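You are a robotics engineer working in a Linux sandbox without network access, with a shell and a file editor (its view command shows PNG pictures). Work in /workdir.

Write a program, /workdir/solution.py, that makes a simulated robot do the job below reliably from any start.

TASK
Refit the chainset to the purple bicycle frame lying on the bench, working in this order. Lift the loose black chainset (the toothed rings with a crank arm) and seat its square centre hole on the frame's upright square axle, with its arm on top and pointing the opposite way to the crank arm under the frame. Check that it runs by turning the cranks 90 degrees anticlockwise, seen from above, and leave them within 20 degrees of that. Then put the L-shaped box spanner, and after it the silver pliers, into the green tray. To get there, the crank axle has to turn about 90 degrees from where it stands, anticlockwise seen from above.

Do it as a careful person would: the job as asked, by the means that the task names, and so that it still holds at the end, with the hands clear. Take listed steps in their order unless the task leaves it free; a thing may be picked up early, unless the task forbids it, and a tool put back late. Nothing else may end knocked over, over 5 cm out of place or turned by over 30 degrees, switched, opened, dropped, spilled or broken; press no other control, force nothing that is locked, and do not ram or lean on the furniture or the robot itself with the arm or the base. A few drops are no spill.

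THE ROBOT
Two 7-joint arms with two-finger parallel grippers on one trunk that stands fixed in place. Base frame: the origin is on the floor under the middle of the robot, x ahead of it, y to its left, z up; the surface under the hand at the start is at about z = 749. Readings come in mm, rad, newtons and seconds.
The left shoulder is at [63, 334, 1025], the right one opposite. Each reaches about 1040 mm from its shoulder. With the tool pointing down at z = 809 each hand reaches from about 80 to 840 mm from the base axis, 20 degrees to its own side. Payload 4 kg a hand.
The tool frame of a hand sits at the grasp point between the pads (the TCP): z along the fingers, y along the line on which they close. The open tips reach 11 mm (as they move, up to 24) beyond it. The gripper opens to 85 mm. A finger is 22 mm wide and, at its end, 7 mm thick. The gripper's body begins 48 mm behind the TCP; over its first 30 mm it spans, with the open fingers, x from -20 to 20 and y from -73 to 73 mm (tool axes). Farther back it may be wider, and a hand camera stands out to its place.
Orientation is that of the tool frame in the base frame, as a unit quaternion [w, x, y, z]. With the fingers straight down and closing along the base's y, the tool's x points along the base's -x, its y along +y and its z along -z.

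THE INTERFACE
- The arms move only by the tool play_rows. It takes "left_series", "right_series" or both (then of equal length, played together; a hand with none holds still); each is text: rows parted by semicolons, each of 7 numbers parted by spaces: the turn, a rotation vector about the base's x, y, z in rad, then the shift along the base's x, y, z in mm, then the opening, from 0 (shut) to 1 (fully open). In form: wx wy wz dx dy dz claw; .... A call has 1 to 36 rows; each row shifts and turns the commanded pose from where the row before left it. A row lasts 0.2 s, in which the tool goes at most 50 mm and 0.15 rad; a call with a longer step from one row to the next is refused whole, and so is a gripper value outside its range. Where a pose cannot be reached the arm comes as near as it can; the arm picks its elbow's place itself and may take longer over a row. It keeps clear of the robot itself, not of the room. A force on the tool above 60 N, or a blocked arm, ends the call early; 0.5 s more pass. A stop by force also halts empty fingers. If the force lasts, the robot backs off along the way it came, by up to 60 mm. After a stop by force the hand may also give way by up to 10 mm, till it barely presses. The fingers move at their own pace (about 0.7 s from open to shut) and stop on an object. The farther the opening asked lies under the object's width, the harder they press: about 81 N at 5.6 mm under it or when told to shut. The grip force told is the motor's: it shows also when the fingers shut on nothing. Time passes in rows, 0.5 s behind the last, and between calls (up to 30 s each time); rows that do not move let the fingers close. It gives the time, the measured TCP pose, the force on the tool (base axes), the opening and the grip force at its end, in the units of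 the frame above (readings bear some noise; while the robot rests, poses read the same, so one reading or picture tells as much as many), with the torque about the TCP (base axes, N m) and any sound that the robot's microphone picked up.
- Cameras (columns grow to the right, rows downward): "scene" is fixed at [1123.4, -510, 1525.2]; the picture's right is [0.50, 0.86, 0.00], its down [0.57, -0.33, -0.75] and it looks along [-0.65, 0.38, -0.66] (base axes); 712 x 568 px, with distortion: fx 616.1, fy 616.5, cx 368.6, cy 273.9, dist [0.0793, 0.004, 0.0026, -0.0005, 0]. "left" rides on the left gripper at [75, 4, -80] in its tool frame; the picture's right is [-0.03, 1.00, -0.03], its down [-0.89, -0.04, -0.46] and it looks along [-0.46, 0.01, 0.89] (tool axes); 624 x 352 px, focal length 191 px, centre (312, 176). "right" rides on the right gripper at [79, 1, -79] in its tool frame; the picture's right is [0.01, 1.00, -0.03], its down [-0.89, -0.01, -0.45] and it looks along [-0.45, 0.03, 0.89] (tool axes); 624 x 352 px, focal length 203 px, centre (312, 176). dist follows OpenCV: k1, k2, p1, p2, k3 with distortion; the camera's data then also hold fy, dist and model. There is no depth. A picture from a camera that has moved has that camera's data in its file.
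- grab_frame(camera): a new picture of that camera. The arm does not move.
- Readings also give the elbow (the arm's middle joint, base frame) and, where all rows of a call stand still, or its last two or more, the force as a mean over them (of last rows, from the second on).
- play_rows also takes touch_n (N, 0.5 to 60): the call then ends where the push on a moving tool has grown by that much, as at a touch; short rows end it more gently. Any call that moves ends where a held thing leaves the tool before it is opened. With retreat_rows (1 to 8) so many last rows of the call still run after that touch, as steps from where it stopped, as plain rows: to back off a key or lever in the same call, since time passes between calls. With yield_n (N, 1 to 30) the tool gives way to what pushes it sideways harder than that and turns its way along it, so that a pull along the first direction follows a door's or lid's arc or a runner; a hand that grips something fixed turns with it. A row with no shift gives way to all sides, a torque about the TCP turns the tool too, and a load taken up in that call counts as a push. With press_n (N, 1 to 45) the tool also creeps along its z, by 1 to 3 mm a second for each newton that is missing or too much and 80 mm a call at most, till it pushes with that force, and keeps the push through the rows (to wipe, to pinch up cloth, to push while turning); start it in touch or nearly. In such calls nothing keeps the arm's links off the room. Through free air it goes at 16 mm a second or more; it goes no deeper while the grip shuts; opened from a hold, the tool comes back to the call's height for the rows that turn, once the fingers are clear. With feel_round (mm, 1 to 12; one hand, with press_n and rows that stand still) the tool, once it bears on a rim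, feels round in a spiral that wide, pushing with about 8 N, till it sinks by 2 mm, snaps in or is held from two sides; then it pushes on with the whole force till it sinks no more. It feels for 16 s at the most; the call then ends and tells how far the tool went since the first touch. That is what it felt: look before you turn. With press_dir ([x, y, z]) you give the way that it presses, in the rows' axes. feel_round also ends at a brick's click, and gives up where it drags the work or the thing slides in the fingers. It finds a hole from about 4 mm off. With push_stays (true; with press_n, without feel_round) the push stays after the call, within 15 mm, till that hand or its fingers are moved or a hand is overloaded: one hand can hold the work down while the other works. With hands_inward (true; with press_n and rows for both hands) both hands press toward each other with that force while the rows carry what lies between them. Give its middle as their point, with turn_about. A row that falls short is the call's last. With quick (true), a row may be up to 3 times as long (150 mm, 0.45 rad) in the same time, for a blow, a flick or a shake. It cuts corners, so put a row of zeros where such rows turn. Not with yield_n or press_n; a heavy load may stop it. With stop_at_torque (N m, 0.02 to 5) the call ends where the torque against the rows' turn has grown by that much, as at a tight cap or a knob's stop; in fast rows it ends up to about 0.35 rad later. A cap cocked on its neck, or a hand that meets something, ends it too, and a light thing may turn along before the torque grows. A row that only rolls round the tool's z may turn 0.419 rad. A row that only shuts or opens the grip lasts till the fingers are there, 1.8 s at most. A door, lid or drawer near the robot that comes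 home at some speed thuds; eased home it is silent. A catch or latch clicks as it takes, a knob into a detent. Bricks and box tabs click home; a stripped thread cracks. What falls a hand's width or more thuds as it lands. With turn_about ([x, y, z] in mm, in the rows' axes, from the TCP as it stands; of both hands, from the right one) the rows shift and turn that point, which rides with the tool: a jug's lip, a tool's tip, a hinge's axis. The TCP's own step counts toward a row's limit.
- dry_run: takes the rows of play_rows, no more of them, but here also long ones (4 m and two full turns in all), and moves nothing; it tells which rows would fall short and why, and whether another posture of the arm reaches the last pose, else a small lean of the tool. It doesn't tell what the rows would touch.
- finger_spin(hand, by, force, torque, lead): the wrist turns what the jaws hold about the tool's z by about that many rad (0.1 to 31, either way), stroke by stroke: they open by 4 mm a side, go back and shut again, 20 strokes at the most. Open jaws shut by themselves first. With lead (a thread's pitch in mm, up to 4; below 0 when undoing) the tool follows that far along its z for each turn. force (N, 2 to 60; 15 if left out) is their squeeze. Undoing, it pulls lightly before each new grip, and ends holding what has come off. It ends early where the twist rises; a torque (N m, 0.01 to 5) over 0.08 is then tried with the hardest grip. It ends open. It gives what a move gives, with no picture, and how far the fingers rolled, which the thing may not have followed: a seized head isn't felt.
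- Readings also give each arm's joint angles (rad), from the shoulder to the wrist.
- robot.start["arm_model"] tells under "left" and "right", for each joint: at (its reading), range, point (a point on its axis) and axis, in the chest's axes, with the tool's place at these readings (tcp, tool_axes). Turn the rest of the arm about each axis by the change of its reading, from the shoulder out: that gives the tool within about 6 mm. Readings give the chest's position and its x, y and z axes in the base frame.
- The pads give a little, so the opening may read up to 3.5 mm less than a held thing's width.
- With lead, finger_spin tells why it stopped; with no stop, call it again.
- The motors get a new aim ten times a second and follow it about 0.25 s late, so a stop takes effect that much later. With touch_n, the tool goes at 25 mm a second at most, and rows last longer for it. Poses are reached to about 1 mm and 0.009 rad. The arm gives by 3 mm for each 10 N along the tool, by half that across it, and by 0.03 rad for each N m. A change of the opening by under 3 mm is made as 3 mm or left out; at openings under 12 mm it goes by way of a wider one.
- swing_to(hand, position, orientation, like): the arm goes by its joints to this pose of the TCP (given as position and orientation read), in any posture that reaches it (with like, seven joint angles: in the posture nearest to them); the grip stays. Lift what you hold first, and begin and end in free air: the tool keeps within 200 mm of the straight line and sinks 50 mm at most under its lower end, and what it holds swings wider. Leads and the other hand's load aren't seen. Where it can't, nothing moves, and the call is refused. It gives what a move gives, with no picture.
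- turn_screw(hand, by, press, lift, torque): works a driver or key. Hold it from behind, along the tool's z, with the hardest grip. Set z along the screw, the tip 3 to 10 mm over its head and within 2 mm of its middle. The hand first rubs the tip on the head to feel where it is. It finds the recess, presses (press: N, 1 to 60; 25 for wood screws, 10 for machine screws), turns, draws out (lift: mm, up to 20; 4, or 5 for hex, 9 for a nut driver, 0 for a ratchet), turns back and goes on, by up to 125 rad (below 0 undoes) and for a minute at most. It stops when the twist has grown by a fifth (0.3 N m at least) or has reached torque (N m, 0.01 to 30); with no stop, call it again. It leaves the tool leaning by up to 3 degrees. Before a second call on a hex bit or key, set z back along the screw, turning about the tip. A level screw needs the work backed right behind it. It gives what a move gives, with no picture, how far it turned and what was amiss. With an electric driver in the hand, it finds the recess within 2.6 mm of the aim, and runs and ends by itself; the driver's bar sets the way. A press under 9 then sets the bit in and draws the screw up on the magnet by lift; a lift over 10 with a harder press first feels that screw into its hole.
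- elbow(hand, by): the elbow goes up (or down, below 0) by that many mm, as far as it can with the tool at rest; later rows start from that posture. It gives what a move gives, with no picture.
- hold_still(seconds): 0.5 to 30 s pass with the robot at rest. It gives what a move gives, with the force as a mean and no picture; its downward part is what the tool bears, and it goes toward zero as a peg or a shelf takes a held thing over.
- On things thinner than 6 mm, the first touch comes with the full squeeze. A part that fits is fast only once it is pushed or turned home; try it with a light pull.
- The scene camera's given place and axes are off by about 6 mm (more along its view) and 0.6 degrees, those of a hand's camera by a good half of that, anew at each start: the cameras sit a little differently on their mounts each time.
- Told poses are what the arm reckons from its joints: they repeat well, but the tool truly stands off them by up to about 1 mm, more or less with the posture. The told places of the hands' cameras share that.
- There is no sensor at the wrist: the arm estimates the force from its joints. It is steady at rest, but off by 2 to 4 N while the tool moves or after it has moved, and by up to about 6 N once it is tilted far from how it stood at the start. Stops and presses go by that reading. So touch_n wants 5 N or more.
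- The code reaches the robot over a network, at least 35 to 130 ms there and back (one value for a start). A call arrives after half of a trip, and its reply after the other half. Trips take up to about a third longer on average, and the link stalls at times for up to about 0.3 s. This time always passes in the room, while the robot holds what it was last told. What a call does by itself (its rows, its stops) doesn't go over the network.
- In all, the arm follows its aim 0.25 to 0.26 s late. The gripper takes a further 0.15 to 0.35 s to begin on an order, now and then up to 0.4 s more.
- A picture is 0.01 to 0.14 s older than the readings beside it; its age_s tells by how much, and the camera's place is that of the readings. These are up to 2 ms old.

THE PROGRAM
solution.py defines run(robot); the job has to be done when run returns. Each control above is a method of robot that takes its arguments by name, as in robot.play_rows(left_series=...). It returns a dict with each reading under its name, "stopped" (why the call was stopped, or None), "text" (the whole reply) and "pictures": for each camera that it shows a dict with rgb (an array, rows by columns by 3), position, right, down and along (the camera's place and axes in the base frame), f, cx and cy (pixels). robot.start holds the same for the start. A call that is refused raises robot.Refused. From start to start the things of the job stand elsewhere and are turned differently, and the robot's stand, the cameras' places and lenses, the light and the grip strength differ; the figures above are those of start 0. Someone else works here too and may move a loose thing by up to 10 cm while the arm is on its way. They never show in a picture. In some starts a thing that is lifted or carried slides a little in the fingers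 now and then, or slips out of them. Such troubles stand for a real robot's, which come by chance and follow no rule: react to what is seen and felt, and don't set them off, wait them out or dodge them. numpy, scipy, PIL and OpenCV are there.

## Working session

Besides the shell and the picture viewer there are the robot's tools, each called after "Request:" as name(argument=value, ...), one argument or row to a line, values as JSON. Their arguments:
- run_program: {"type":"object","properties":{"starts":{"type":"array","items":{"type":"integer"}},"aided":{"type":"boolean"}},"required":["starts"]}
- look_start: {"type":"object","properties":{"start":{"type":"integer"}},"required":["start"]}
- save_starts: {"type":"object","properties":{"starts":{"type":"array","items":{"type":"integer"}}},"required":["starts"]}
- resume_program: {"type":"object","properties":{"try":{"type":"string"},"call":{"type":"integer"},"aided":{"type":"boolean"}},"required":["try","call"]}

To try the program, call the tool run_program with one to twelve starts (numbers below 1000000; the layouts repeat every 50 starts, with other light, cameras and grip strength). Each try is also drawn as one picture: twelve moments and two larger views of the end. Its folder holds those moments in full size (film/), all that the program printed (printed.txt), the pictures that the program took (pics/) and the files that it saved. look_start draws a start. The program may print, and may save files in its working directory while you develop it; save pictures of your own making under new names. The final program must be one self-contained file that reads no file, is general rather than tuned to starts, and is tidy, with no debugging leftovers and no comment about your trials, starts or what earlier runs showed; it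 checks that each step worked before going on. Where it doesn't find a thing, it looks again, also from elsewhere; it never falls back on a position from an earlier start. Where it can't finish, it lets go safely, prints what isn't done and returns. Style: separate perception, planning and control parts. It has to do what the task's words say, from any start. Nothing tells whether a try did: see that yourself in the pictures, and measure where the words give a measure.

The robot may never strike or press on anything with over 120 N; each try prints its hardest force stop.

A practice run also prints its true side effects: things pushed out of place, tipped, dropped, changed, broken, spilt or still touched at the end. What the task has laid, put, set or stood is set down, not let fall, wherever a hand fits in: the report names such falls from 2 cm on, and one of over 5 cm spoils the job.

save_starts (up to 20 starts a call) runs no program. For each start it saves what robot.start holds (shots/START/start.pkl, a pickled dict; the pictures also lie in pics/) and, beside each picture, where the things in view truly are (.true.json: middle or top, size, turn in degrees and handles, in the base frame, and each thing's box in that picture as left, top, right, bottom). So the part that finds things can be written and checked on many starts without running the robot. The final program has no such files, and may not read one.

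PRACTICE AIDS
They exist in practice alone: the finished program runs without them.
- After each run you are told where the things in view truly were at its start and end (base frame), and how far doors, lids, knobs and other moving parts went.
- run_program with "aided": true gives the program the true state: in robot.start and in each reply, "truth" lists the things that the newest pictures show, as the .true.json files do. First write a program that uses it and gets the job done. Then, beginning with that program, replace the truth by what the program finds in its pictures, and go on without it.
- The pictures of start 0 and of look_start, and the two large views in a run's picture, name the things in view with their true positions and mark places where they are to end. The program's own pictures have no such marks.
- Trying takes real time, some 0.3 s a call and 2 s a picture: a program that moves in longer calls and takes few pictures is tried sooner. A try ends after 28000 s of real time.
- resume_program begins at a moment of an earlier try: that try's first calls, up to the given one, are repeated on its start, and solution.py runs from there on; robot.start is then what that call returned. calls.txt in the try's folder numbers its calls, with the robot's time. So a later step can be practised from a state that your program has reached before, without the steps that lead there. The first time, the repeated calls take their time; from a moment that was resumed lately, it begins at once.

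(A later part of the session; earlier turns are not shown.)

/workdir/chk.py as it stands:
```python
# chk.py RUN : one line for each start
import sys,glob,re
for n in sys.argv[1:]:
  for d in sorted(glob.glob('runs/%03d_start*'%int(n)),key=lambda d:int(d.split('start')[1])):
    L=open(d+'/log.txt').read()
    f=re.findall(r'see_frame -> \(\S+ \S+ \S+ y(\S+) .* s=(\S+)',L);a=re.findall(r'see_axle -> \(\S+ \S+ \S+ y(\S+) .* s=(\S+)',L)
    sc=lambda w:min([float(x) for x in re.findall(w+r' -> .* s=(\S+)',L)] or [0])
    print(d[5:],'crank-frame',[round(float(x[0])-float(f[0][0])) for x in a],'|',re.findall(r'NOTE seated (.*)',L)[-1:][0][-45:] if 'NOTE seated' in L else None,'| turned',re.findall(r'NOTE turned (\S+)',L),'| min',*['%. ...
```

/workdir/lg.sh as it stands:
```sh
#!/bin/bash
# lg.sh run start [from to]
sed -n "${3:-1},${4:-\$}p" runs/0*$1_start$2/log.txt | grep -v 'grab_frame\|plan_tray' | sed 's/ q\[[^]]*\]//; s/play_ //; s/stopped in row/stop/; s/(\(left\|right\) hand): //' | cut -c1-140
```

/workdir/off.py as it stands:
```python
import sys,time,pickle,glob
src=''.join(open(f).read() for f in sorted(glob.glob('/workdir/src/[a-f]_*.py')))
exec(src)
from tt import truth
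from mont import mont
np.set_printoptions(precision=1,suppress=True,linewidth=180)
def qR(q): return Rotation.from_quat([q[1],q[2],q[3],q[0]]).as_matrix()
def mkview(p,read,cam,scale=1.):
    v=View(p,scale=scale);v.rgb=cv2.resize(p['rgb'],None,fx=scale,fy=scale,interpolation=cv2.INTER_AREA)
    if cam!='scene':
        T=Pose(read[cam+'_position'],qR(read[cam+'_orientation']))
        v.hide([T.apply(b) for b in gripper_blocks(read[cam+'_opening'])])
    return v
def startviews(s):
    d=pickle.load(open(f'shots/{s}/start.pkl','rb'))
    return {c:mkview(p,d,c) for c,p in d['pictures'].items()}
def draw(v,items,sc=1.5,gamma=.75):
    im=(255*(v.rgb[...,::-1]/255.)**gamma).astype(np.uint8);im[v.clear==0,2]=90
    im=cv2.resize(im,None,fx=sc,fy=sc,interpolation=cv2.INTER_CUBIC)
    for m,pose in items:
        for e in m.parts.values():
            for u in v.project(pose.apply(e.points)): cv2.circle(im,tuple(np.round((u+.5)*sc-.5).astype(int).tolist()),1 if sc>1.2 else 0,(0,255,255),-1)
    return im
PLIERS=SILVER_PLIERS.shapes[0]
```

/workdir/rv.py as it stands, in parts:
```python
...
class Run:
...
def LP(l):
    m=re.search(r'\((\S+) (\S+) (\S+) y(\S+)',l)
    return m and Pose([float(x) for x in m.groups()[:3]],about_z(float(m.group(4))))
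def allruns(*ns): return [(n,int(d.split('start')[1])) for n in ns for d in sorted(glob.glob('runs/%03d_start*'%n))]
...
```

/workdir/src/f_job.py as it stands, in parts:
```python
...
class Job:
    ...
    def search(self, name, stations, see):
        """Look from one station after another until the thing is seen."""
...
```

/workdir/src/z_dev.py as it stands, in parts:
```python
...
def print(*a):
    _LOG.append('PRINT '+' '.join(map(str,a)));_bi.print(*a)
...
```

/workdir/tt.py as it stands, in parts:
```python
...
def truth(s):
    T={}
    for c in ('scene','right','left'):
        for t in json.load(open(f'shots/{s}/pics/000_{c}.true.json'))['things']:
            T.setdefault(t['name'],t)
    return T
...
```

Request:
run_program(
  starts=[26,27,28,30,31,32,33,34,35,36,38,39],
)

```text
start 26: the program ran to its end; ended at 240 s after 108 calls; force stops 0; side effects: none; picture: runs/018_start26/film.png
truly, at the start (base frame, mm): crank axle middle [724.0, 17.0, 820.0], turned to 4.5 degrees (shut 0.0, open 360.0); box spanner middle [365.0, -237.0, 765.0], turned -99.0 degrees; tool tray middle [620.0, 221.0, 773.0], turned -45.0 degrees; pliers middle [451.0, -516.0, 758.0], turned 102.0 degrees; crank bolt middle [540.0, -21.0, 764.0], turned -95.0 degrees; chainset middle [656.0, -175.0, 826.0], turned -97.0 degrees
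truly, at the end (base frame, mm): crank axle middle [764.0, 60.0, 820.0], turned to 98.4 degrees (shut 0.0, open 360.0); box spanner middle [551.0, 216.0, 769.0], turned 148.0 degrees; tool tray middle [620.0, 221.0, 773.0], turned -45.0 degrees; pliers middle [595.0, 277.0, 762.0], turned -132.0 degrees; derailleur cage middle [557.0, 565.0, 879.0], turned to -0.0 degrees (shut 0.0, open 70.0); pedal middle [447.0, -659.0, 764.0], turned -5.0 degrees; pedal platform middle [442.0, -714.0, 764.0], turned to 0.0 degrees (shut 0.0, open 360.0); spare pedal middle [331.0, -680.0, 764.0], turned -44.0 degrees; grease brush middle [634.0, -737.0, 759.0], turned -72.0 degrees
truly, parts that move: crank axle turns from 0 (shut) to 360 (open) degrees: 4.5 at the start, 4.5 to 98.4 on the way, 98.4 at the end; pliers handle turns from -6 (shut) to 32 (open) degrees: -0 at the start, -6 to -0 on the way, -6 at the end; pedal platform turns from 0 (shut) to 360 (open) degrees: 0 at the start, 0 to 0 on the way, 0 at the end; swing arm turns from 0 (shut) to 4 (open) degrees: -0 at the start, -0 to -0 on the way, -0 at the end; derailleur cage turns from 0 (shut) to 70 (open) degrees: -0 at the start, -0 to -0 on the way, -0 at the end; ninth length of chain turns from -100 (shut) to 100 (open) degrees: -0 at the start, -0 to -0 on the way, -0 at the end; tenth length of chain turns from -100 (shut) to 100 (open) degrees: -0 at the start, -0 to -0 on the way, -0 at the end; eighth length of chain turns from -100 (shut) to 100 (open) degrees: 0 at the start, 0 to 0 on the way, 0 at the end
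Done: getting the arms ready
Done: seating the chainset
Done: turning the cranks
Done: putting the box spanner into the tray
Setback: the right arm stopped: stopped in row 3 (right hand): the held thing left the tool; the commanded pose is now the measured one
Done: putting the pliers into the tray

start 27: the program ran to its end; ended at 227 s after 109 calls; force stops 0; side effects: none; picture: runs/018_start27/film.png
truly, at the start (base frame, mm): crank axle middle [691.0, 84.0, 809.0], turned to 0.0 degrees (shut 0.0, open 360.0); box spanner middle [366.0, -190.0, 755.0], turned -92.0 degrees; tool tray middle [464.0, 486.0, 762.0], turned -80.0 degrees; pliers middle [505.0, -448.0, 747.0], turned -102.0 degrees; chainset middle [615.0, -140.0, 816.0], turned -99.0 degrees; crank bolt middle [492.0, 56.0, 754.0], turned -94.0 degrees; duct tape middle [608.0, -200.0, 766.0], turned -97.0 degrees; swing arm middle [691.0, 366.0, 845.0], turned to -0.0 degrees (shut 0.0, open 4.0)
truly, at the end (base frame, mm): crank axle middle [730.0, 128.0, 809.0], turned to 92.8 degrees (shut 0.0, open 360.0); box spanner middle [422.0, 443.0, 759.0], turned 112.0 degrees; tool tray middle [464.0, 486.0, 762.0], turned -80.0 degrees; pliers middle [500.0, 445.0, 751.0], turned -167.0 degrees; derailleur cage middle [472.0, 613.0, 868.0], turned to -0.0 degrees (shut 0.0, open 70.0); pedal middle [477.0, -651.0, 753.0], turned 55.0 degrees; swing arm middle [691.0, 366.0, 845.0], turned to -0.0 degrees (shut 0.0, open 4.0); pedal platform middle [523.0, -683.0, 753.0], turned to 0.0 degrees (shut 0.0, open 360.0); pliers handle middle [503.0, 438.0, 751.0], turned to -6.0 degrees (shut -6.0, open 32.0); spare pedal middle [382.0, -633.0, 753.0], turned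 0.0 degrees; spare pedal platform middle [382.0, -688.0, 753.0], turned to 0.0 degrees (shut 0.0, open 360.0); grease brush middle [652.0, -679.0, 748.0], turned -89.0 degrees
truly, parts that move: crank axle turns from 0 (shut) to 360 (open) degrees: 0 at the start, 0 to 92.8 on the way, 92.8 at the end; swing arm turns from 0 (shut) to 4 (open) degrees: -0 at the start, -0 to -0 on the way, -0 at the end; pedal platform turns from 0 (shut) to 360 (open) degrees: 0 at the start, 0 to 0 on the way, 0 at the end; pliers handle turns from -6 (shut) to 32 (open) degrees: -0 at the start, -6 to -0 on the way, -6 at the end; spare pedal platform turns from 0 (shut) to 360 (open) degrees: 0 at the start, 0 to 0 on the way, 0 at the end; derailleur cage turns from 0 (shut) to 70 (open) degrees: -0 at the start, -0 to -0 on the way, -0 at the end; ninth length of chain turns from -100 (shut) to 100 (open) degrees: -0 at the start, -0 to -0 on the way, -0 at the end; tenth length of chain turns from -100 (shut) to 100 (open) degrees: -0 at the start, -0 to -0 on the way, -0 at the end
Done: getting the arms ready
Done: seating the chainset
Done: turning the cranks
Done: putting the box spanner into the tray
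Done: putting the pliers into the tray

start 28: the program ran to its end; ended at 197 s after 92 calls; force stops 0; side effects: none; picture: runs/018_start28/film.png
truly, at the start (base frame, mm): crank axle middle [698.0, 15.0, 817.0], turned to 4.5 degrees (shut 0.0, open 360.0); box spanner middle [344.0, -246.0, 762.0], turned -97.0 degrees; tool tray middle [563.0, 170.0, 769.0], turned 3.0 degrees; pliers middle [537.0, -521.0, 754.0], turned 179.0 degrees; crank bolt middle [490.0, -14.0, 761.0], turned -92.0 degrees; chainset middle [644.0, -179.0, 823.0], turned -112.0 degrees
truly, at the end (base frame, mm): crank axle middle [737.0, 59.0, 816.0], turned to 98.7 degrees (shut 0.0, open 360.0); box spanner middle [508.0, 164.0, 766.0], turned -9.0 degrees; tool tray middle [563.0, 170.0, 769.0], turned 3.0 degrees; pliers middle [536.0, 192.0, 758.0], turned 84.0 degrees; derailleur cage middle [519.0, 560.0, 875.0], turned to -0.0 degrees (shut 0.0, open 70.0); pedal middle [474.0, -649.0, 760.0], turned -19.0 degrees; pedal platform middle [455.0, -701.0, 760.0], turned to 0.0 degrees (shut 0.0, open 360.0); spare pedal middle [347.0, -663.0, 760.0], turned 0.0 degrees; spare pedal platform middle [347.0, -718.0, 760.0], turned to 0.0 degrees (shut 0.0, open 360.0)
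truly, parts that move: crank axle turns from 0 (shut) to 360 (open) degrees: 4.5 at the start, 4.5 to 98.7 on the way, 98.7 at the end; pliers handle turns from -6 (shut) to 32 (open) degrees: -0 at the start, -6 to -0 on the way, -6 at the end; pedal platform turns from 0 (shut) to 360 (open) degrees: 0 at the start, 0 to 0 on the way, 0 at the end; spare pedal platform turns from 0 (shut) to 360 (open) degrees: 0 at the start, 0 to 0 on the way, 0 at the end; swing arm turns from 0 (shut) to 4 (open) degrees: -0 at the start, -0 to -0 on the way, -0 at the end; derailleur cage turns from 0 (shut) to 70 (open) degrees: -0 at the start, -0 to -0 on the way, -0 at the end; ninth length of chain turns from -100 (shut) to 100 (open) degrees: -0 at the start, -0 to -0 on the way, -0 at the end; tenth length of chain turns from -100 (shut) to 100 (open) degrees: -0 at the start, -0 to -0 on the way, -0 at the end
Done: getting the arms ready
Done: seating the chainset
Done: turning the cranks
Done: putting the box spanner into the tray
Done: putting the pliers into the tray

start 30: the program ran to its end; ended at 219 s after 107 calls; force stops 0; side effects: none; picture: runs/018_start30/film.png
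truly, at the start (base frame, mm): crank axle middle [640.0, 122.0, 821.0], turned to 0.1 degrees (shut 0.0, open 360.0); box spanner middle [329.0, -185.0, 764.0], turned -89.0 degrees; tool tray middle [417.0, 334.0, 772.0], turned 178.0 degrees; pliers middle [505.0, -308.0, 757.0], turned 80.0 degrees; crank bolt middle [445.0, 51.0, 763.0], turned -88.0 degrees; swing arm middle [625.0, 403.0, 857.0], turned to -0.0 degrees (shut 0.0, open 4.0); chainset middle [611.0, -116.0, 825.0], turned -94.0 degrees
truly, at the end (base frame, mm): crank axle middle [677.0, 170.0, 820.0], turned to 93.5 degrees (shut 0.0, open 360.0); box spanner middle [399.0, 319.0, 768.0], turned -2.0 degrees; tool tray middle [417.0, 333.0, 772.0], turned 178.0 degrees; pliers middle [438.0, 355.0, 761.0], turned 91.0 degrees; derailleur cage middle [396.0, 642.0, 879.0], turned to -0.0 degrees (shut 0.0, open 70.0); swing arm middle [626.0, 406.0, 856.0], turned to -0.0 degrees (shut 0.0, open 4.0); pedal middle [510.0, -656.0, 763.0], turned 2.0 degrees; spare pedal middle [385.0, -580.0, 763.0], turned -41.0 degrees; pedal platform middle [513.0, -711.0, 763.0], turned to 0.0 degrees (shut 0.0, open 360.0); spare pedal platform middle [348.0, -621.0, 763.0], turned to 0.0 degrees (shut 0.0, open 360.0); grease brush middle [643.0, -647.0, 758.0], turned -140.0 degrees; bicycle chain middle [691.0, 610.0, 756.0], turned -85.0 degrees; pliers handle middle [431.0, 353.0, 761.0], turned to -6.0 degrees (shut -6.0, open 32.0); second length of chain middle [716.0, 565.0, 756.0], turned to -0.0 degrees (shut -100.0, open 100.0)
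truly, parts that move: crank axle turns from 0 (shut) to 360 (open) degrees: 0.1 at the start, 0.1 to 93.5 on the way, 93.5 at the end; swing arm turns from 0 (shut) to 4 (open) degrees: -0 at the start, -0 to -0 on the way, -0 at the end; pedal platform turns from 0 (shut) to 360 (open) degrees: 0 at the start, 0 to 0 on the way, 0 at the end; spare pedal platform turns from 0 (shut) to 360 (open) degrees: 0 at the start, 0 to 0 on the way, 0 at the end; eighth length of chain turns from -100 (shut) to 100 (open) degrees: 0 at the start, 0 to 0 on the way, 0 at the end; ninth length of chain turns from -100 (shut) to 100 (open) degrees: -0 at the start, -0 to -0 on the way, -0 at the end; pliers handle turns from -6 (shut) to 32 (open) degrees: -0 at the start, -6 to -0 on the way, -6 at the end; derailleur cage turns from 0 (shut) to 70 (open) degrees: -0 at the start, -0 to -0 on the way, -0 at the end
Done: getting the arms ready
Done: seating the chainset
Done: turning the cranks
Done: putting the box spanner into the tray
Done: putting the pliers into the tray

start 31: the program ran to its end; ended at 221 s after 107 calls; force stops 0; side effects: none; picture: runs/018_start31/film.png
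truly, at the start (base frame, mm): crank axle middle [707.0, -36.0, 812.0], turned to 0.1 degrees (shut 0.0, open 360.0); box spanner middle [345.0, -281.0, 757.0], turned -100.0 degrees; tool tray middle [470.0, 311.0, 764.0], turned -69.0 degrees; pliers middle [357.0, -583.0, 749.0], turned 21.0 degrees; chainset middle [638.0, -260.0, 818.0], turned -106.0 degrees; crank bolt middle [503.0, -68.0, 756.0], turned -91.0 degrees; duct tape middle [609.0, -333.0, 768.0], turned -106.0 degrees
truly, at the end (base frame, mm): crank axle middle [751.0, 4.0, 811.0], turned to 95.0 degrees (shut 0.0, open 360.0); box spanner middle [471.0, 331.0, 761.0], turned 111.0 degrees; tool tray middle [470.0, 311.0, 764.0], turned -69.0 degrees; pliers middle [425.0, 348.0, 753.0], turned -158.0 degrees; derailleur cage middle [556.0, 516.0, 870.0], turned to -0.0 degrees (shut 0.0, open 70.0); grease brush middle [540.0, -761.0, 750.0], turned -79.0 degrees
truly, parts that move: crank axle turns from 0 (shut) to 360 (open) degrees: 0.1 at the start, 0.1 to 95 on the way, 95 at the end; pliers handle turns from -6 (shut) to 32 (open) degrees: -0 at the start, -6 to 1.3 on the way, -6 at the end; swing arm turns from 0 (shut) to 4 (open) degrees: -0 at the start, -0 to -0 on the way, -0 at the end; derailleur cage turns from 0 (shut) to 70 (open) degrees: -0 at the start, -0 to -0 on the way, -0 at the end; ninth length of chain turns from -100 (shut) to 100 (open) degrees: -0 at the start, -0 to -0 on the way, -0 at the end; tenth length of chain turns from -100 (shut) to 100 (open) degrees: -0 at the start, -0 to -0 on the way, -0 at the end; eighth length of chain turns from -100 (shut) to 100 (open) degrees: 0 at the start, 0 to 0 on the way, 0 at the end; eleventh length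 of chain turns from -100 (shut) to 100 (open) degrees: 0 at the start, 0 to 0 on the way, 0 at the end
Done: getting the arms ready
Done: seating the chainset
Done: turning the cranks
Done: putting the box spanner into the tray
Done: putting the pliers into the tray

start 32: the program ran to its end; ended at 227 s after 107 calls; force stops 0; side effects: none; picture: runs/018_start32/film.png
truly, at the start (base frame, mm): crank axle middle [736.0, 45.0, 822.0], turned to 4.5 degrees (shut 0.0, open 360.0); box spanner middle [407.0, -244.0, 767.0], turned -92.0 degrees; tool tray middle [532.0, 268.0, 774.0], turned -48.0 degrees; pliers middle [531.0, -504.0, 759.0], turned -133.0 degrees; crank bolt middle [534.0, -2.0, 766.0], turned -84.0 degrees; chainset middle [685.0, -144.0, 828.0], turned -71.0 degrees; swing arm middle [733.0, 327.0, 858.0], turned to -0.0 degrees (shut 0.0, open 4.0)
truly, at the end (base frame, mm): crank axle middle [772.0, 92.0, 822.0], turned to 98.4 degrees (shut 0.0, open 360.0); box spanner middle [532.0, 284.0, 771.0], turned 132.0 degrees; tool tray middle [532.0, 268.0, 774.0], turned -48.0 degrees; pliers middle [491.0, 275.0, 763.0], turned -136.0 degrees; spare pedal middle [484.0, -716.0, 765.0], turned -3.0 degrees; pedal middle [556.0, -724.0, 765.0], turned 61.0 degrees; spare pedal platform middle [481.0, -772.0, 765.0], turned to 0.0 degrees (shut 0.0, open 360.0); swing arm middle [733.0, 327.0, 857.0], turned to -0.0 degrees (shut 0.0, open 4.0); pedal platform middle [605.0, -751.0, 765.0], turned to 0.0 degrees (shut 0.0, open 360.0)
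truly, parts that move: crank axle turns from 0 (shut) to 360 (open) degrees: 4.5 at the start, 4.5 to 98.4 on the way, 98.4 at the end; swing arm turns from 0 (shut) to 4 (open) degrees: -0 at the start, -0 to -0 on the way, -0 at the end; pliers handle turns from -6 (shut) to 32 (open) degrees: -0 at the start, -6 to -0 on the way, -6 at the end; spare pedal platform turns from 0 (shut) to 360 (open) degrees: 0 at the start, 0 to 0 on the way, 0 at the end; pedal platform turns from 0 (shut) to 360 (open) degrees: 0 at the start, 0 to 0 on the way, 0 at the end; derailleur cage turns from 0 (shut) to 70 (open) degrees: -0 at the start, -0 to -0 on the way, -0 at the end; ninth length of chain turns from -100 (shut) to 100 (open) degrees: -0 at the start, -0 to -0 on the way, -0 at the end; tenth length of chain turns from -100 (shut) to 100 (open) degrees: -0 at the start, -0 to -0 on the way, -0 at the end
Done: getting the arms ready
Done: seating the chainset
Done: turning the cranks
Done: putting the box spanner into the tray
Done: putting the pliers into the tray

start 33: the program ran to its end; ended at 299 s after 136 calls; force stops 0; side effects: none; picture: runs/018_start33/film.png
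truly, at the start (base frame, mm): crank axle middle [698.0, -14.0, 823.0], turned to 0.0 degrees (shut 0.0, open 360.0); box spanner middle [332.0, -252.0, 768.0], turned -101.0 degrees; tool tray middle [518.0, 275.0, 776.0], turned -35.0 degrees; pliers middle [450.0, -233.0, 761.0], turned 10.0 degrees; pliers handle middle [445.0, -226.0, 761.0], turned to -0.0 degrees (shut -6.0, open 32.0); chainset middle [608.0, -243.0, 829.0], turned -95.0 degrees; crank bolt middle [499.0, -25.0, 767.0], turned -102.0 degrees; duct tape middle [602.0, -314.0, 780.0], turned -95.0 degrees; swing arm middle [740.0, 265.0, 859.0], turned to -0.0 degrees (shut 0.0, open 4.0)
truly, at the end (base frame, mm): crank axle middle [743.0, 22.0, 823.0], turned to 92.0 degrees (shut 0.0, open 360.0); box spanner middle [515.0, 291.0, 772.0], turned 146.0 degrees; tool tray middle [518.0, 275.0, 776.0], turned -35.0 degrees; pliers middle [470.0, 285.0, 765.0], turned 53.0 degrees; derailleur cage middle [559.0, 541.0, 882.0], turned to -0.0 degrees (shut 0.0, open 70.0); pedal middle [380.0, -708.0, 767.0], turned 55.0 degrees; pedal platform middle [426.0, -740.0, 767.0], turned to 0.0 degrees (shut 0.0, open 360.0); grease brush middle [537.0, -788.0, 762.0], turned -123.0 degrees
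truly, parts that move: crank axle turns from 0 (shut) to 360 (open) degrees: 0 at the start, 0 to 92 on the way, 92 at the end; pliers handle turns from -6 (shut) to 32 (open) degrees: -0 at the start, -6 to -0 on the way, -6 at the end; swing arm turns from 0 (shut) to 4 (open) degrees: -0 at the start, -0 to -0 on the way, -0 at the end; pedal platform turns from 0 (shut) to 360 (open) degrees: 0 at the start, 0 to 0 on the way, 0 at the end; derailleur cage turns from 0 (shut) to 70 (open) degrees: -0 at the start, -0 to -0 on the way, -0 at the end; ninth length of chain turns from -100 (shut) to 100 (open) degrees: -0 at the start, -0 to -0 on the way, -0 at the end; tenth length of chain turns from -100 (shut) to 100 (open) degrees: -0 at the start, -0 to -0 on the way, -0 at the end; eighth length of chain turns from -100 (shut) to 100 (open) degrees: 0 at the start, 0 to 0 on the way, 0 at the end
Done: getting the arms ready
Done: seating the chainset
Done: turning the cranks
Done: putting the box spanner into the tray
Setback: the left arm stopped: stopped in row 11 (left hand): the held thing left the tool; the commanded pose is now the measured one
Setback: the left arm stopped: stopped in row 5 (left hand): the held thing left the tool; the commanded pose is now the measured one
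Setback: the fingers shut to 0 mm, which does not fit the thing
Done: putting the pliers into the tray

start 34: the program ran to its end; ended at 256 s after 124 calls; force stops 0; side effects: none; picture: runs/018_start34/film.png
truly, at the start (base frame, mm): crank axle middle [662.0, 101.0, 808.0], turned to 0.0 degrees (shut 0.0, open 360.0); box spanner middle [340.0, -194.0, 753.0], turned -92.0 degrees; tool tray middle [540.0, 283.0, 761.0], turned 175.0 degrees; pliers middle [453.0, -389.0, 746.0], turned 0.0 degrees; chainset middle [628.0, -120.0, 814.0], turned -111.0 degrees; duct tape middle [617.0, -180.0, 765.0], turned -107.0 degrees; crank bolt middle [474.0, 51.0, 752.0], turned -83.0 degrees; pliers handle middle [449.0, -382.0, 746.0], turned to -0.0 degrees (shut -6.0, open 32.0)
truly, at the end (base frame, mm): crank axle middle [701.0, 146.0, 808.0], turned to 93.5 degrees (shut 0.0, open 360.0); box spanner middle [492.0, 274.0, 757.0], turned -5.0 degrees; tool tray middle [540.0, 283.0, 761.0], turned 175.0 degrees; pliers middle [492.0, 318.0, 750.0], turned 75.0 degrees; swing arm middle [658.0, 383.0, 844.0], turned to -0.0 degrees (shut 0.0, open 4.0); pedal middle [506.0, -607.0, 752.0], turned 31.0 degrees; pedal platform middle [535.0, -654.0, 752.0], turned to 0.0 degrees (shut 0.0, open 360.0); spare pedal middle [367.0, -617.0, 752.0], turned -42.0 degrees; spare pedal platform middle [329.0, -658.0, 752.0], turned to 0.0 degrees (shut 0.0, open 360.0); grease brush middle [623.0, -705.0, 747.0], turned -110.0 degrees
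truly, parts that move: crank axle turns from 0 (shut) to 360 (open) degrees: 0 at the start, 0 to 93.5 on the way, 93.5 at the end; pliers handle turns from -6 (shut) to 32 (open) degrees: -0 at the start, -6 to 0.9 on the way, -6 at the end; pedal platform turns from 0 (shut) to 360 (open) degrees: 0 at the start, 0 to 0 on the way, 0 at the end; spare pedal platform turns from 0 (shut) to 360 (open) degrees: 0 at the start, 0 to 0 on the way, 0 at the end; swing arm turns from 0 (shut) to 4 (open) degrees: -0 at the start, -0 to -0 on the way, -0 at the end; ninth length of chain turns from -100 (shut) to 100 (open) degrees: -0 at the start, -0 to -0 on the way, -0 at the end; tenth length of chain turns from -100 (shut) to 100 (open) degrees: -0 at the start, -0 to -0 on the way, -0 at the end; eighth length of chain turns from -100 (shut) to 100 (open) degrees: 0 at the start, 0 to 0 on the way, 0 at the end
Done: getting the arms ready
Done: seating the chainset
Done: turning the cranks
Done: putting the box spanner into the tray
Setback: the fingers shut to 0 mm, which does not fit the thing
Done: putting the pliers into the tray

start 35: the program ran to its end; ended at 400 s after 170 calls; force stops 0; side effects: wire end was pushed out of place; picture: runs/018_start35/film.png
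truly, at the start (base frame, mm): crank axle middle [649.0, 168.0, 817.0], turned to 4.5 degrees (shut 0.0, open 360.0); box spanner middle [345.0, -150.0, 762.0], turned -87.0 degrees; tool tray middle [462.0, 270.0, 770.0], turned -158.0 degrees; pliers middle [436.0, -433.0, 755.0], turned -41.0 degrees; chainset middle [599.0, -30.0, 823.0], turned -87.0 degrees; duct tape middle [605.0, -105.0, 774.0], turned -82.0 degrees; crank bolt middle [465.0, 103.0, 761.0], turned -88.0 degrees
truly, at the end (base frame, mm): crank axle middle [632.0, 175.0, 817.0], turned to -21.2 degrees (shut 0.0, open 360.0); box spanner middle [345.0, -150.0, 762.0], turned -87.0 degrees; tool tray middle [462.0, 270.0, 770.0], turned -158.0 degrees; pliers middle [436.0, -433.0, 755.0], turned -41.0 degrees; swing arm middle [623.0, 454.0, 853.0], turned to -0.0 degrees (shut 0.0, open 4.0); pedal middle [566.0, -593.0, 761.0], turned 18.0 degrees; pedal platform middle [583.0, -646.0, 761.0], turned to 0.0 degrees (shut 0.0, open 360.0); spare pedal middle [392.0, -613.0, 761.0], turned -38.0 degrees; pliers handle middle [438.0, -424.0, 755.0], turned to -0.0 degrees (shut -6.0, open 32.0); spare pedal platform middle [358.0, -657.0, 761.0], turned to 0.0 degrees (shut 0.0, open 360.0); grease brush middle [680.0, -556.0, 756.0], turned -99.0 degrees; rack bolt middle [490.0, -778.0, 758.0], turned -81.0 degrees; rack bolt middle [533.0, -777.0, 758.0], turned -69.0 degrees
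truly, parts that move: crank axle turns from 0 (shut) to 360 (open) degrees: 4.5 at the start, -21.2 to 4.5 on the way, -21.2 at the end; pedal platform turns from 0 (shut) to 360 (open) degrees: 0 at the start, 0 to 0 on the way, 0 at the end; pliers handle turns from -6 (shut) to 32 (open) degrees: -0 at the start, -0 to -0 on the way, -0 at the end; spare pedal platform turns from 0 (shut) to 360 (open) degrees: 0 at the start, 0 to 0 on the way, 0 at the end; swing arm turns from 0 (shut) to 4 (open) degrees: -0 at the start, -0 to -0 on the way, -0 at the end; thirteenth length of chain turns from -100 (shut) to 100 (open) degrees: -0 at the start, -0 to -0 on the way, -0 at the end; eighteenth length of chain turns from -100 (shut) to 100 (open) degrees: 0 at the start, 0 to 0 on the way, 0 at the end; seat clamp lever turns from 0 (shut) to 100 (open) degrees: -0 at the start, -0 to -0 on the way, -0 at the end
Done: getting the arms ready
Setback: the left arm stopped: stopped in row 21 (left hand): the held thing left the tool; the commanded pose is now the measured one
Setback: the axle is not where the frame was seen
Setback: the axle is not where the frame was seen
Setback: the axle is not where the frame was seen
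Setback: the axle is not where the frame was seen
Setback: the axle is not where the frame was seen
Setback: the axle is not where the frame was seen
Setback: the axle is not where the frame was seen
Setback: the axle is not where the frame was seen
Setback: the axle is not where the frame was seen
Setback: the axle is not where the frame was seen
Setback: the axle is not where the frame was seen
NOT done: seating the chainset
NOT done: turning the cranks
NOT done: putting the box spanner into the tray
NOT done: putting the pliers into the tray

start 36: the program ran to its end; ended at 217 s after 106 calls; force stops 0; side effects: none; picture: runs/018_start36/film.png
truly, at the start (base frame, mm): crank axle middle [743.0, 44.0, 823.0], turned to 0.0 degrees (shut 0.0, open 360.0); box spanner middle [382.0, -201.0, 768.0], turned -100.0 degrees; tool tray middle [595.0, 238.0, 776.0], turned -28.0 degrees; pliers middle [366.0, -446.0, 761.0], turned -98.0 degrees; crank bolt middle [553.0, 25.0, 767.0], turned -96.0 degrees
truly, at the end (base frame, mm): crank axle middle [787.0, 82.0, 823.0], turned to 93.3 degrees (shut 0.0, open 360.0); box spanner middle [593.0, 253.0, 772.0], turned 151.0 degrees; tool tray middle [595.0, 238.0, 776.0], turned -28.0 degrees; pliers middle [549.0, 242.0, 765.0], turned -117.0 degrees; derailleur cage middle [592.0, 596.0, 881.0], turned to -0.0 degrees (shut 0.0, open 70.0); pedal middle [451.0, -695.0, 767.0], turned 3.0 degrees; grease brush middle [590.0, -685.0, 762.0], turned -34.0 degrees; spare pedal middle [341.0, -628.0, 767.0], turned -50.0 degrees; pedal platform middle [454.0, -750.0, 767.0], turned to 0.0 degrees (shut 0.0, open 360.0); spare pedal platform middle [299.0, -664.0, 767.0], turned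 to 0.0 degrees (shut 0.0, open 360.0)
truly, parts that move: crank axle turns from 0 (shut) to 360 (open) degrees: 0 at the start, 0 to 93.3 on the way, 93.3 at the end; pliers handle turns from -6 (shut) to 32 (open) degrees: -0 at the start, -6 to -0 on the way, -6 at the end; pedal platform turns from 0 (shut) to 360 (open) degrees: 0 at the start, 0 to 0 on the way, 0 at the end; spare pedal platform turns from 0 (shut) to 360 (open) degrees: 0 at the start, 0 to 0 on the way, 0 at the end; swing arm turns from 0 (shut) to 4 (open) degrees: -0 at the start, -0 to -0 on the way, -0 at the end; derailleur cage turns from 0 (shut) to 70 (open) degrees: -0 at the start, -0 to -0 on the way, -0 at the end; eighth length of chain turns from -100 (shut) to 100 (open) degrees: 0 at the start, 0 to 0 on the way, 0 at the end; seventh length of chain turns from -100 (shut) to 100 (open) degrees: 0 at the start, 0 to 0 on the way, 0 at the end
Done: getting the arms ready
Done: seating the chainset
Done: turning the cranks
Done: putting the box spanner into the tray
Done: putting the pliers into the tray

start 38: the program ran to its end; ended at 194 s after 89 calls; force stops 0; side effects: none; picture: runs/018_start38/film.png
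truly, at the start (base frame, mm): crank axle middle [664.0, 47.0, 821.0], turned to 4.5 degrees (shut 0.0, open 360.0); box spanner middle [315.0, -217.0, 766.0], turned -95.0 degrees; tool tray middle [501.0, 243.0, 773.0], turned -52.0 degrees; pliers middle [532.0, -420.0, 758.0], turned 43.0 degrees; chainset middle [603.0, -149.0, 827.0], turned -101.0 degrees; crank bolt middle [460.0, 2.0, 765.0], turned -87.0 degrees; duct tape middle [595.0, -224.0, 777.0], turned -99.0 degrees; pliers handle middle [524.0, -417.0, 759.0], turned to -0.0 degrees (shut -6.0, open 32.0); swing arm middle [681.0, 329.0, 856.0], turned to -0.0 degrees (shut 0.0, open 4.0)
truly, at the end (base frame, mm): crank axle middle [703.0, 90.0, 820.0], turned to 96.4 degrees (shut 0.0, open 360.0); box spanner middle [501.0, 259.0, 770.0], turned 129.0 degrees; tool tray middle [501.0, 243.0, 773.0], turned -52.0 degrees; pliers middle [453.0, 248.0, 762.0], turned -139.0 degrees; derailleur cage middle [479.0, 590.0, 879.0], turned to -0.0 degrees (shut 0.0, open 70.0); pedal platform middle [420.0, -673.0, 764.0], turned to 0.0 degrees (shut 0.0, open 360.0); grease brush middle [567.0, -670.0, 759.0], turned -86.0 degrees; pedal middle [379.0, -635.0, 764.0], turned 47.0 degrees; swing arm middle [681.0, 329.0, 856.0], turned to -0.0 degrees (shut 0.0, open 4.0); bearing cone middle [666.0, -601.0, 760.0], turned -70.0 degrees; spare pedal middle [324.0, -615.0, 764.0], turned 3.0 degrees; spare pedal platform middle [327.0, -671.0, 764.0], turned to 0.0 degrees (shut 0.0, open 360.0)
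truly, parts that move: crank axle turns from 0 (shut) to 360 (open) degrees: 4.5 at the start, 4.4 to 96.9 on the way, 96.4 at the end; pliers handle turns from -6 (shut) to 32 (open) degrees: -0 at the start, -6 to -0 on the way, -6 at the end; swing arm turns from 0 (shut) to 4 (open) degrees: -0 at the start, -0 to -0 on the way, -0 at the end; pedal platform turns from 0 (shut) to 360 (open) degrees: 0 at the start, 0 to 0 on the way, 0 at the end; spare pedal platform turns from 0 (shut) to 360 (open) degrees: 0 at the start, 0 to 0 on the way, 0 at the end; derailleur cage turns from 0 (shut) to 70 (open) degrees: -0 at the start, -0 to -0 on the way, -0 at the end; ninth length of chain turns from -100 (shut) to 100 (open) degrees: -0 at the start, -0 to -0 on the way, -0 at the end; tenth length of chain turns from -100 (shut) to 100 (open) degrees: -0 at the start, -0 to -0 on the way, -0 at the end
Done: getting the arms ready
Done: seating the chainset
Done: turning the cranks
Done: putting the box spanner into the tray
Done: putting the pliers into the tray

start 39: the program ran to its end; ended at 281 s after 133 calls; force stops 0; side effects: none; picture: runs/018_start39/film.png
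truly, at the start (base frame, mm): crank axle middle [709.0, -49.0, 816.0], turned to 0.1 degrees (shut 0.0, open 360.0); box spanner middle [344.0, -290.0, 761.0], turned -101.0 degrees; tool tray middle [509.0, 359.0, 768.0], turned 95.0 degrees; pliers middle [456.0, -609.0, 753.0], turned -23.0 degrees; crank bolt middle [506.0, -78.0, 760.0], turned -94.0 degrees; swing arm middle [749.0, 230.0, 851.0], turned to -0.0 degrees (shut 0.0, open 4.0); chainset middle [617.0, -246.0, 822.0], turned -98.0 degrees; duct tape middle [622.0, -317.0, 772.0], turned -96.0 degrees
truly, at the end (base frame, mm): crank axle middle [754.0, -13.0, 815.0], turned to 91.0 degrees (shut 0.0, open 360.0); box spanner middle [461.0, 384.0, 765.0], turned 107.0 degrees; tool tray middle [509.0, 359.0, 768.0], turned 95.0 degrees; pliers middle [545.0, 318.0, 757.0], turned -174.0 degrees; derailleur cage middle [567.0, 505.0, 874.0], turned to -0.0 degrees (shut 0.0, open 70.0); spare pedal middle [365.0, -715.0, 759.0], turned -8.0 degrees; pedal middle [442.0, -762.0, 759.0], turned 6.0 degrees; bearing cone middle [671.0, -686.0, 755.0], turned -69.0 degrees
truly, parts that move: crank axle turns from 0 (shut) to 360 (open) degrees: 0.1 at the start, -1 to 91 on the way, 91 at the end; swing arm turns from 0 (shut) to 4 (open) degrees: -0 at the start, -0 to -0 on the way, -0 at the end; pliers handle turns from -6 (shut) to 32 (open) degrees: -0 at the start, -6 to -0 on the way, -6 at the end; derailleur cage turns from 0 (shut) to 70 (open) degrees: -0 at the start, -0 to -0 on the way, -0 at the end; ninth length of chain turns from -100 (shut) to 100 (open) degrees: -0 at the start, -0 to -0 on the way, -0 at the end; tenth length of chain turns from -100 (shut) to 100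 (open) degrees: -0 at the start, -0 to -0 on the way, -0 at the end; eighth length of chain turns from -100 (shut) to 100 (open) degrees: 0 at the start, 0 to 0 on the way, 0 at the end; spanner jaw slides from 0 (shut) to 43 (open) mm: 9.7 at the start, 9.7 to 9.7 on the way, 9.7 at the end
Done: getting the arms ready
Done: seating the chainset
Done: turning the cranks
Setback: the box spanner is no longer where it was seen
Done: putting the box spanner into the tray
Done: putting the pliers into the tray
```

```bash
cd /workdir && python3 chk.py 18; ./lg.sh 18 35 1 70
```

```text
018_start26 crank-frame [-90] | snap [0.3 0.1 1.3] | turned ['92.43'] | min 0.41 0.94 0.83 0.75 0.62 0.63 0.84 0.77 | 2nd touch 0
018_start27 crank-frame [-94] |  [-0.1 -0.2  3.2] | turned ['91.84'] | min 0.55 0.94 0.96 0.75 0.85 0.76 0.85 0.85 | 2nd touch 0
018_start28 crank-frame [-89] |  [ 0.  -0.   1.2] | turned ['92.47'] | min 0.48 0.80 0.86 0.71 0.63 0.77 0.88 0.83 | 2nd touch 0
018_start30 crank-frame [-94] | snap [0.8 1.9 0.9] | turned ['91.76'] | min 0.52 0.90 0.95 0.81 0.77 0.55 0.71 0.87 | 2nd touch 0
018_start31 crank-frame [-93] | snap [-0.2  0.2  1.6] | turned ['93.10'] | min 0.51 0.90 0.83 0.75 0.92 0.85 0.78 0.84 | 2nd touch 0
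018_start32 crank-frame [-88] | snap [-0.7  0.1  1.3] | turned ['91.40'] | min 0.47 0.86 0.97 0.65 0.98 0.80 0.86 0.80 | 2nd touch 0
018_start33 crank-frame [-96] | snap [-0.2 -0.1  0.2] | turned ['92.17'] | min 0.47 0.78 0.88 0.79 0.78 0.85 0.69 0.82 | 2nd touch 0
018_start34 crank-frame [-94] | snap [ 0.1 -0.6  0.4] | turned ['91.81'] | min 0.57 0.83 0.89 0.58 0.85 0.82 0.86 0.89 | 2nd touch 0
018_start35 crank-frame [-90] | None | turned [] | min 0.43 0.82 0.55 0.97 0.00 0.00 0.00 0.00 | 2nd touch 0
018_start36 crank-frame [-94] |  [-0.1 -0.4  1.8] | turned ['92.00'] | min 0.47 0.90 0.97 0.81 0.96 0.77 0.88 0.67 | 2nd touch 0
018_start38 crank-frame [-90] | snap [ 0.1 -0.   1.6] | turned ['91.64'] | min 0.41 0.91 0.90 0.74 0.88 0.79 0.83 0.70 | 2nd touch 0
018_start39 crank-frame [-96] |  [ 0.9 -1.   1.7] | turned ['92.08'] | min 0.47 0.88 0.90 0.69 0.80 0.89 0.76 0.76 | 2nd touch 0
1 t3 r n8  (432.3 -154.0 1122.3 y36.6 t0.2) op85.2 F[1.0, -0.4, 0.3]  
2 t6 l n8  (355.2 122.3 1179.0 y-35.9 t0.3) op85.2 F[-2.6, -0.8, 0.0]  
3 t11 swing r n1  (500.3 -560.0 1149.8 y0.2 t0.2) op85.2 F[0.8, 0.0, 0.2]  
PRINT Done: getting the arms ready
4 t14 l n14  (599.2 240.6 1130.1 y-90.0 t26.9) op85.2 F[-3.3, -1.4, 1.1]  
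    see_frame -> (640.6 211.4 936.2 y5.7 t0.0) s=0.52  0.5s
6 t17 l n9  (569.8 -59.8 1100.4 y-75.2 t27.1) op85.2 F[-1.3, -1.0, -0.9]  
    see_chainset -> (603.4 -66.9 839.4 y87.2 t1.1) s=0.88  1.5s
    plan_hub_grip -> [left (3.5 0.3 17.9 y-175.0 t34.0)]  0.0s
8 t22 l n13  (621.5 339.9 995.8 y-80.9 t33.8) op85.2 F[-2.2, -0.9, -0.1]  
10 t24 l n5  (595.4 244.7 996.2 y-81.4 t34.0) op85.2 F[-1.2, -0.7, 1.0]  
12 t25 l n4  (640.4 211.4 985.9 y-81.4 t34.1) op85.2 F[-3.1, 0.0, -0.3]  
    see_axle -> (642.5 210.7 948.6 y-84.0 t0.0) s=0.82  1.4s
14 t30 l n15  (641.3 208.6 986.7 y9.0 t34.0) op85.2 F[0.0, -1.2, -1.6]  
NOTE second 90 (638.1 209.8 948.6 y-84.0 t0.0) s=0.91
16 t33 l n8  (643.0 211.5 1028.0 y-36.5 t25.1) op85.2 F[-1.7, -0.6, -1.5]  
17 t36 l n14  (603.5 -63.4 902.2 y-88.1 t35.2) op85.2 F[0.8, -0.4, -1.1]  
    see_chainset_closely -> (600.8 -70.1 839.0 y86.6 t0.4) s=0.97  0.1s
19 t37 l n2  (600.6 -66.8 887.2 y-88.3 t33.5) op85.2 F[-3.0, -2.8, 0.0]  
20 t39 l n2  (600.5 -66.8 887.1 y-88.3 t33.5) op53.2 F[-3.0, -2.8, 0.1]  
21 t43 l n27 {'touch_n': 6} (600.3 -67.1 844.1 y-88.3 t33.5) op53.2 F[-0.3, -0.2, 1.1] stop 20 the force on t 
22 t44 l n1  (600.3 -67.3 845.6 y-88.3 t33.5) op53.2 F[-0.5, -2.6, -1.0]  
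23 t46 l n2  (600.5 -67.0 845.9 y-88.6 t33.5) op36.0 F[-1.9, -1.6, -0.3]  
24 t50 l n21  (640.3 212.3 1017.8 y-78.9 t34.3) op0.0 F[-1.7, -1.0, 0.3] stop 21 the held thing thud
PRINT Setback: the left arm stopped: stop 21 the held thing left the tool; the commanded pose is now the measured one
25 t51 l n2  (640.3 212.1 1017.9 y-79.0 t34.2) op0.0 F[-0.7, -1.6, 0.3]  
26 t53 l n2  (640.2 212.1 1017.8 y-79.0 t34.2) op16.0 F[-0.9, -1.7, 0.3]  
27 t54 l n4  (640.0 212.6 1108.0 y-79.1 t34.2) op16.0 F[-1.5, -0.4, 0.2]  
28 t56 l n2  (640.1 212.5 1107.6 y-79.0 t34.2) op85.2 F[-1.6, -0.2, 0.2]  
29 t58 r n2  (500.0 -560.3 1149.9 y0.2 t0.1) op85.2 F[0.6, 1.2, 1.7]  
30 t60 l n9  (569.9 -60.5 1101.0 y-75.1 t27.0) op85.2 F[-1.9, -0.5, 0.3]  
    see_chainset -> (708.6 4.7 776.4 y137.0 t4.1) s=0.55  13.5s
    plan_hub_grip -> [left (8.5 1.5 16.6 y-170.0 t46.0)]  0.0s
32 t77 l n13  (605.1 332.9 996.8 y-74.0 t46.2) op85.2 F[-2.9, -1.8, -1.6]  
34 t78 l n5  (591.0 235.6 997.3 y-74.1 t46.1) op85.2 F[-2.6, -2.5, -1.5]  
36 t80 l n4  (641.2 208.3 988.2 y-73.8 t45.6) op85.2 F[-0.6, -1.3, -0.6]  
    rejected (642.1 213.2 938.0 y-110.1 t0.0) s=0.56
    see_axle -> None  1.2s
PRINT Setback: the axle is not where the frame was seen
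38 t82 l n2  (641.0 208.3 988.3 y-73.7 t45.6) op85.2 F[-0.5, -1.3, -0.6]  
39 t83 r n2  (500.0 -560.3 1149.8 y0.2 t0.1) op85.2 F[-0.3, 0.4, 2.0]  
40 t86 l n10  (599.5 239.8 1129.8 y-90.4 t27.1) op85.2 F[-1.6, -3.4, -0.9]  
    see_frame -> (639.7 215.2 931.4 y5.4 t0.0) s=0.47  0.4s
42 t89 l n9  (570.2 -59.8 1099.4 y-74.7 t27.1) op85.2 F[-1.2, -1.0, -1.0]  
    see_chainset -> (704.2 -2.8 784.2 y142.3 t6.2) s=0.65  13.2s
    plan_hub_grip -> [left (8.6 0.7 16.6 y-175.0 t46.0)]  0.0s
44 t105 l n14  (614.7 343.1 991.0 y-79.0 t46.1) op85.2 F[-2.9, -3.0, 0.5]  
46 t107 l n5  (593.2 246.5 991.6 y-79.0 t45.9) op85.2 F[-3.3, -1.3, -1.4]  
48 t108 l n4  (640.3 215.2 981.8 y-79.0 t45.9) op85.2 F[-1.2, -0.6, 0.9]  
    rejected (642.2 213.1 937.7 y-111.8 t0.0) s=0.54
    see_axle -> None  1.2s
PRINT Setback: the axle is not where the frame was seen
50 t111 l n2  (640.3 215.4 982.1 y-79.0 t45.9) op85.2 F[-1.2, -0.6, 0.9]  
51 t112 r n2  (500.1 -560.1 1149.8 y0.2 t0.1) op85.2 F[-0.6, 0.6, 1.8]  
```

View /workdir/runs/018_start35/film.png

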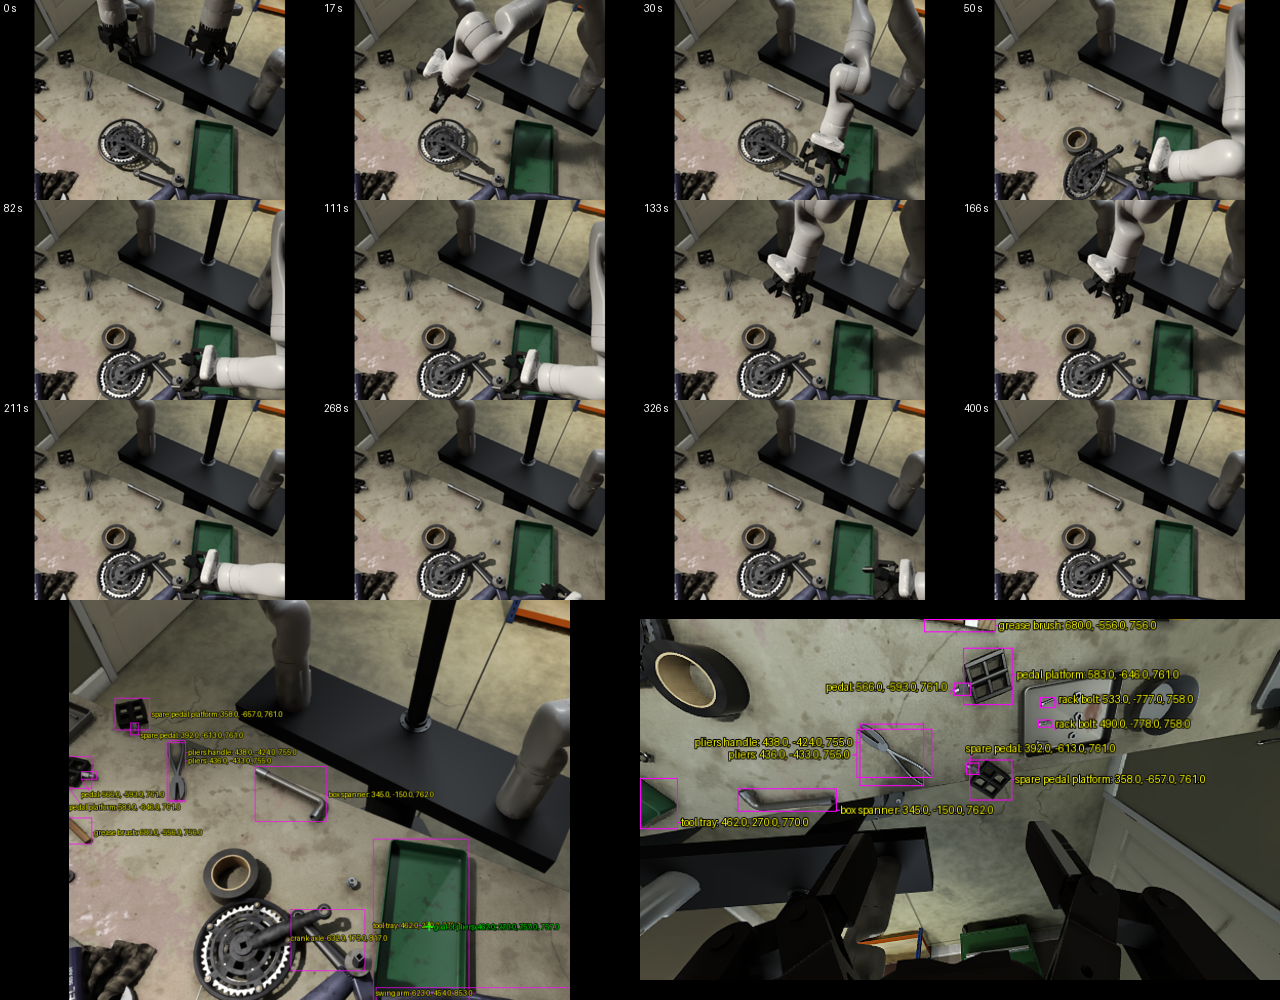

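```bash
cd /workdir && cat > /tmp/a.py <<'E'
from rv import *
t=truth(20);print(t['pliers']['size'],t['pliers']['foot_top_z'],t['box spanner']['size'],t['chainset']['size'])
for n,st in allruns(13,15,16,18):
    r=Run(n,st);L=r.log;o=[];d=0;z=None;lastc=None;g=None
    for i,l in enumerate(L):
        if 'PRINT Done' in l:d+=1
        if 'see_chainset_closely ->' in l and 'None' not in l:
            lastc=l
            if g==1:
                m=re.search(r' t(\S+)\)',l);o.append('C(dz%.1f t%s)'%(LP(l).p[2]-LP(L[i-2]).p[2]+17.9,m.group(1)));g=2
        if ' n1 ' in l and 'swing' not in l:
            z=LP(L[i+1]).p[2];op=re.search(r'op(\S+)',L[i+1]).group(1)
            if d==1:g=1
        if d>=3 and "'touch_n': 8" in l: o.append('%s%s:%.0f'%('SP'[d-3],op,LP(l).p[2]-z-(3 if 'see_tray_closely' in L[i-2] else 0)))
        if 'PRINT Setback' in l and ('left the' in l or 'no longer in' in l):o.append('%s DROP'%'CTSP'[d-1]+op);g=None
    print(st,' '.join(o))
E
python3 /tmp/a.py
```

```text
[30.0, 190.0, 11.0] [756.0, 768.0] [209.0, 24.0, 64.0] [287.0, 196.0, 51.0]
0 C(dz1.4 t0.6) S19.1:3 P DROP16.8 P16.8:4
2 C(dz-2.6 t2.6) S19.5:6 P DROP16.8 P DROP17.2 P DROP16.8 P17.2:0 P16.8:30
29 C(dz-0.7 t1.8) S19.2:4 P18.0:-0 P DROP16.8 P16.8:4
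37 C(dz1.4 t0.5) S19.1:4 P20.0:-0 P16.7:4
4 C(dz2.1 t0.2) S DROP19.2 S DROP19.2 S19.2:4 P16.8:0 P16.8:4
5 C(dz-0.4 t2.3) S19.2:4 P16.8:0 P DROP16.8 P16.8:3
10 C(dz0.0 t0.2) S19.2:1 P16.7:0 P16.7:1
11 C(dz-45.6 t0.6) C(dz2.0 t0.5) S19.2:1 P20.3:1
12 C(dz2.7 t0.9) S19.2:2 P16.8:-0 P16.8:1Traceback (most recent call last):
  File "/tmp/a.py", line 12, in <module>
    z=LP(L[i+1]).p[2];op=re.search(r'op(\S+)',L[i+1]).group(1)
      ^^^^^^^^^^^^
AttributeError: 'NoneType' object has no attribute 'p'
```

```bash
cd /workdir && sed -i "s/if ' n1 ' in l and 'swing' not in l:/if ' n1 ' in l and 'touch_n' in L[i-1]:/" /tmp/a.py && python3 /tmp/a.py | tail -31 | paste - - | column -t -s$'\t' | cut -c1-190
```

```text
bash: column: command not found
```

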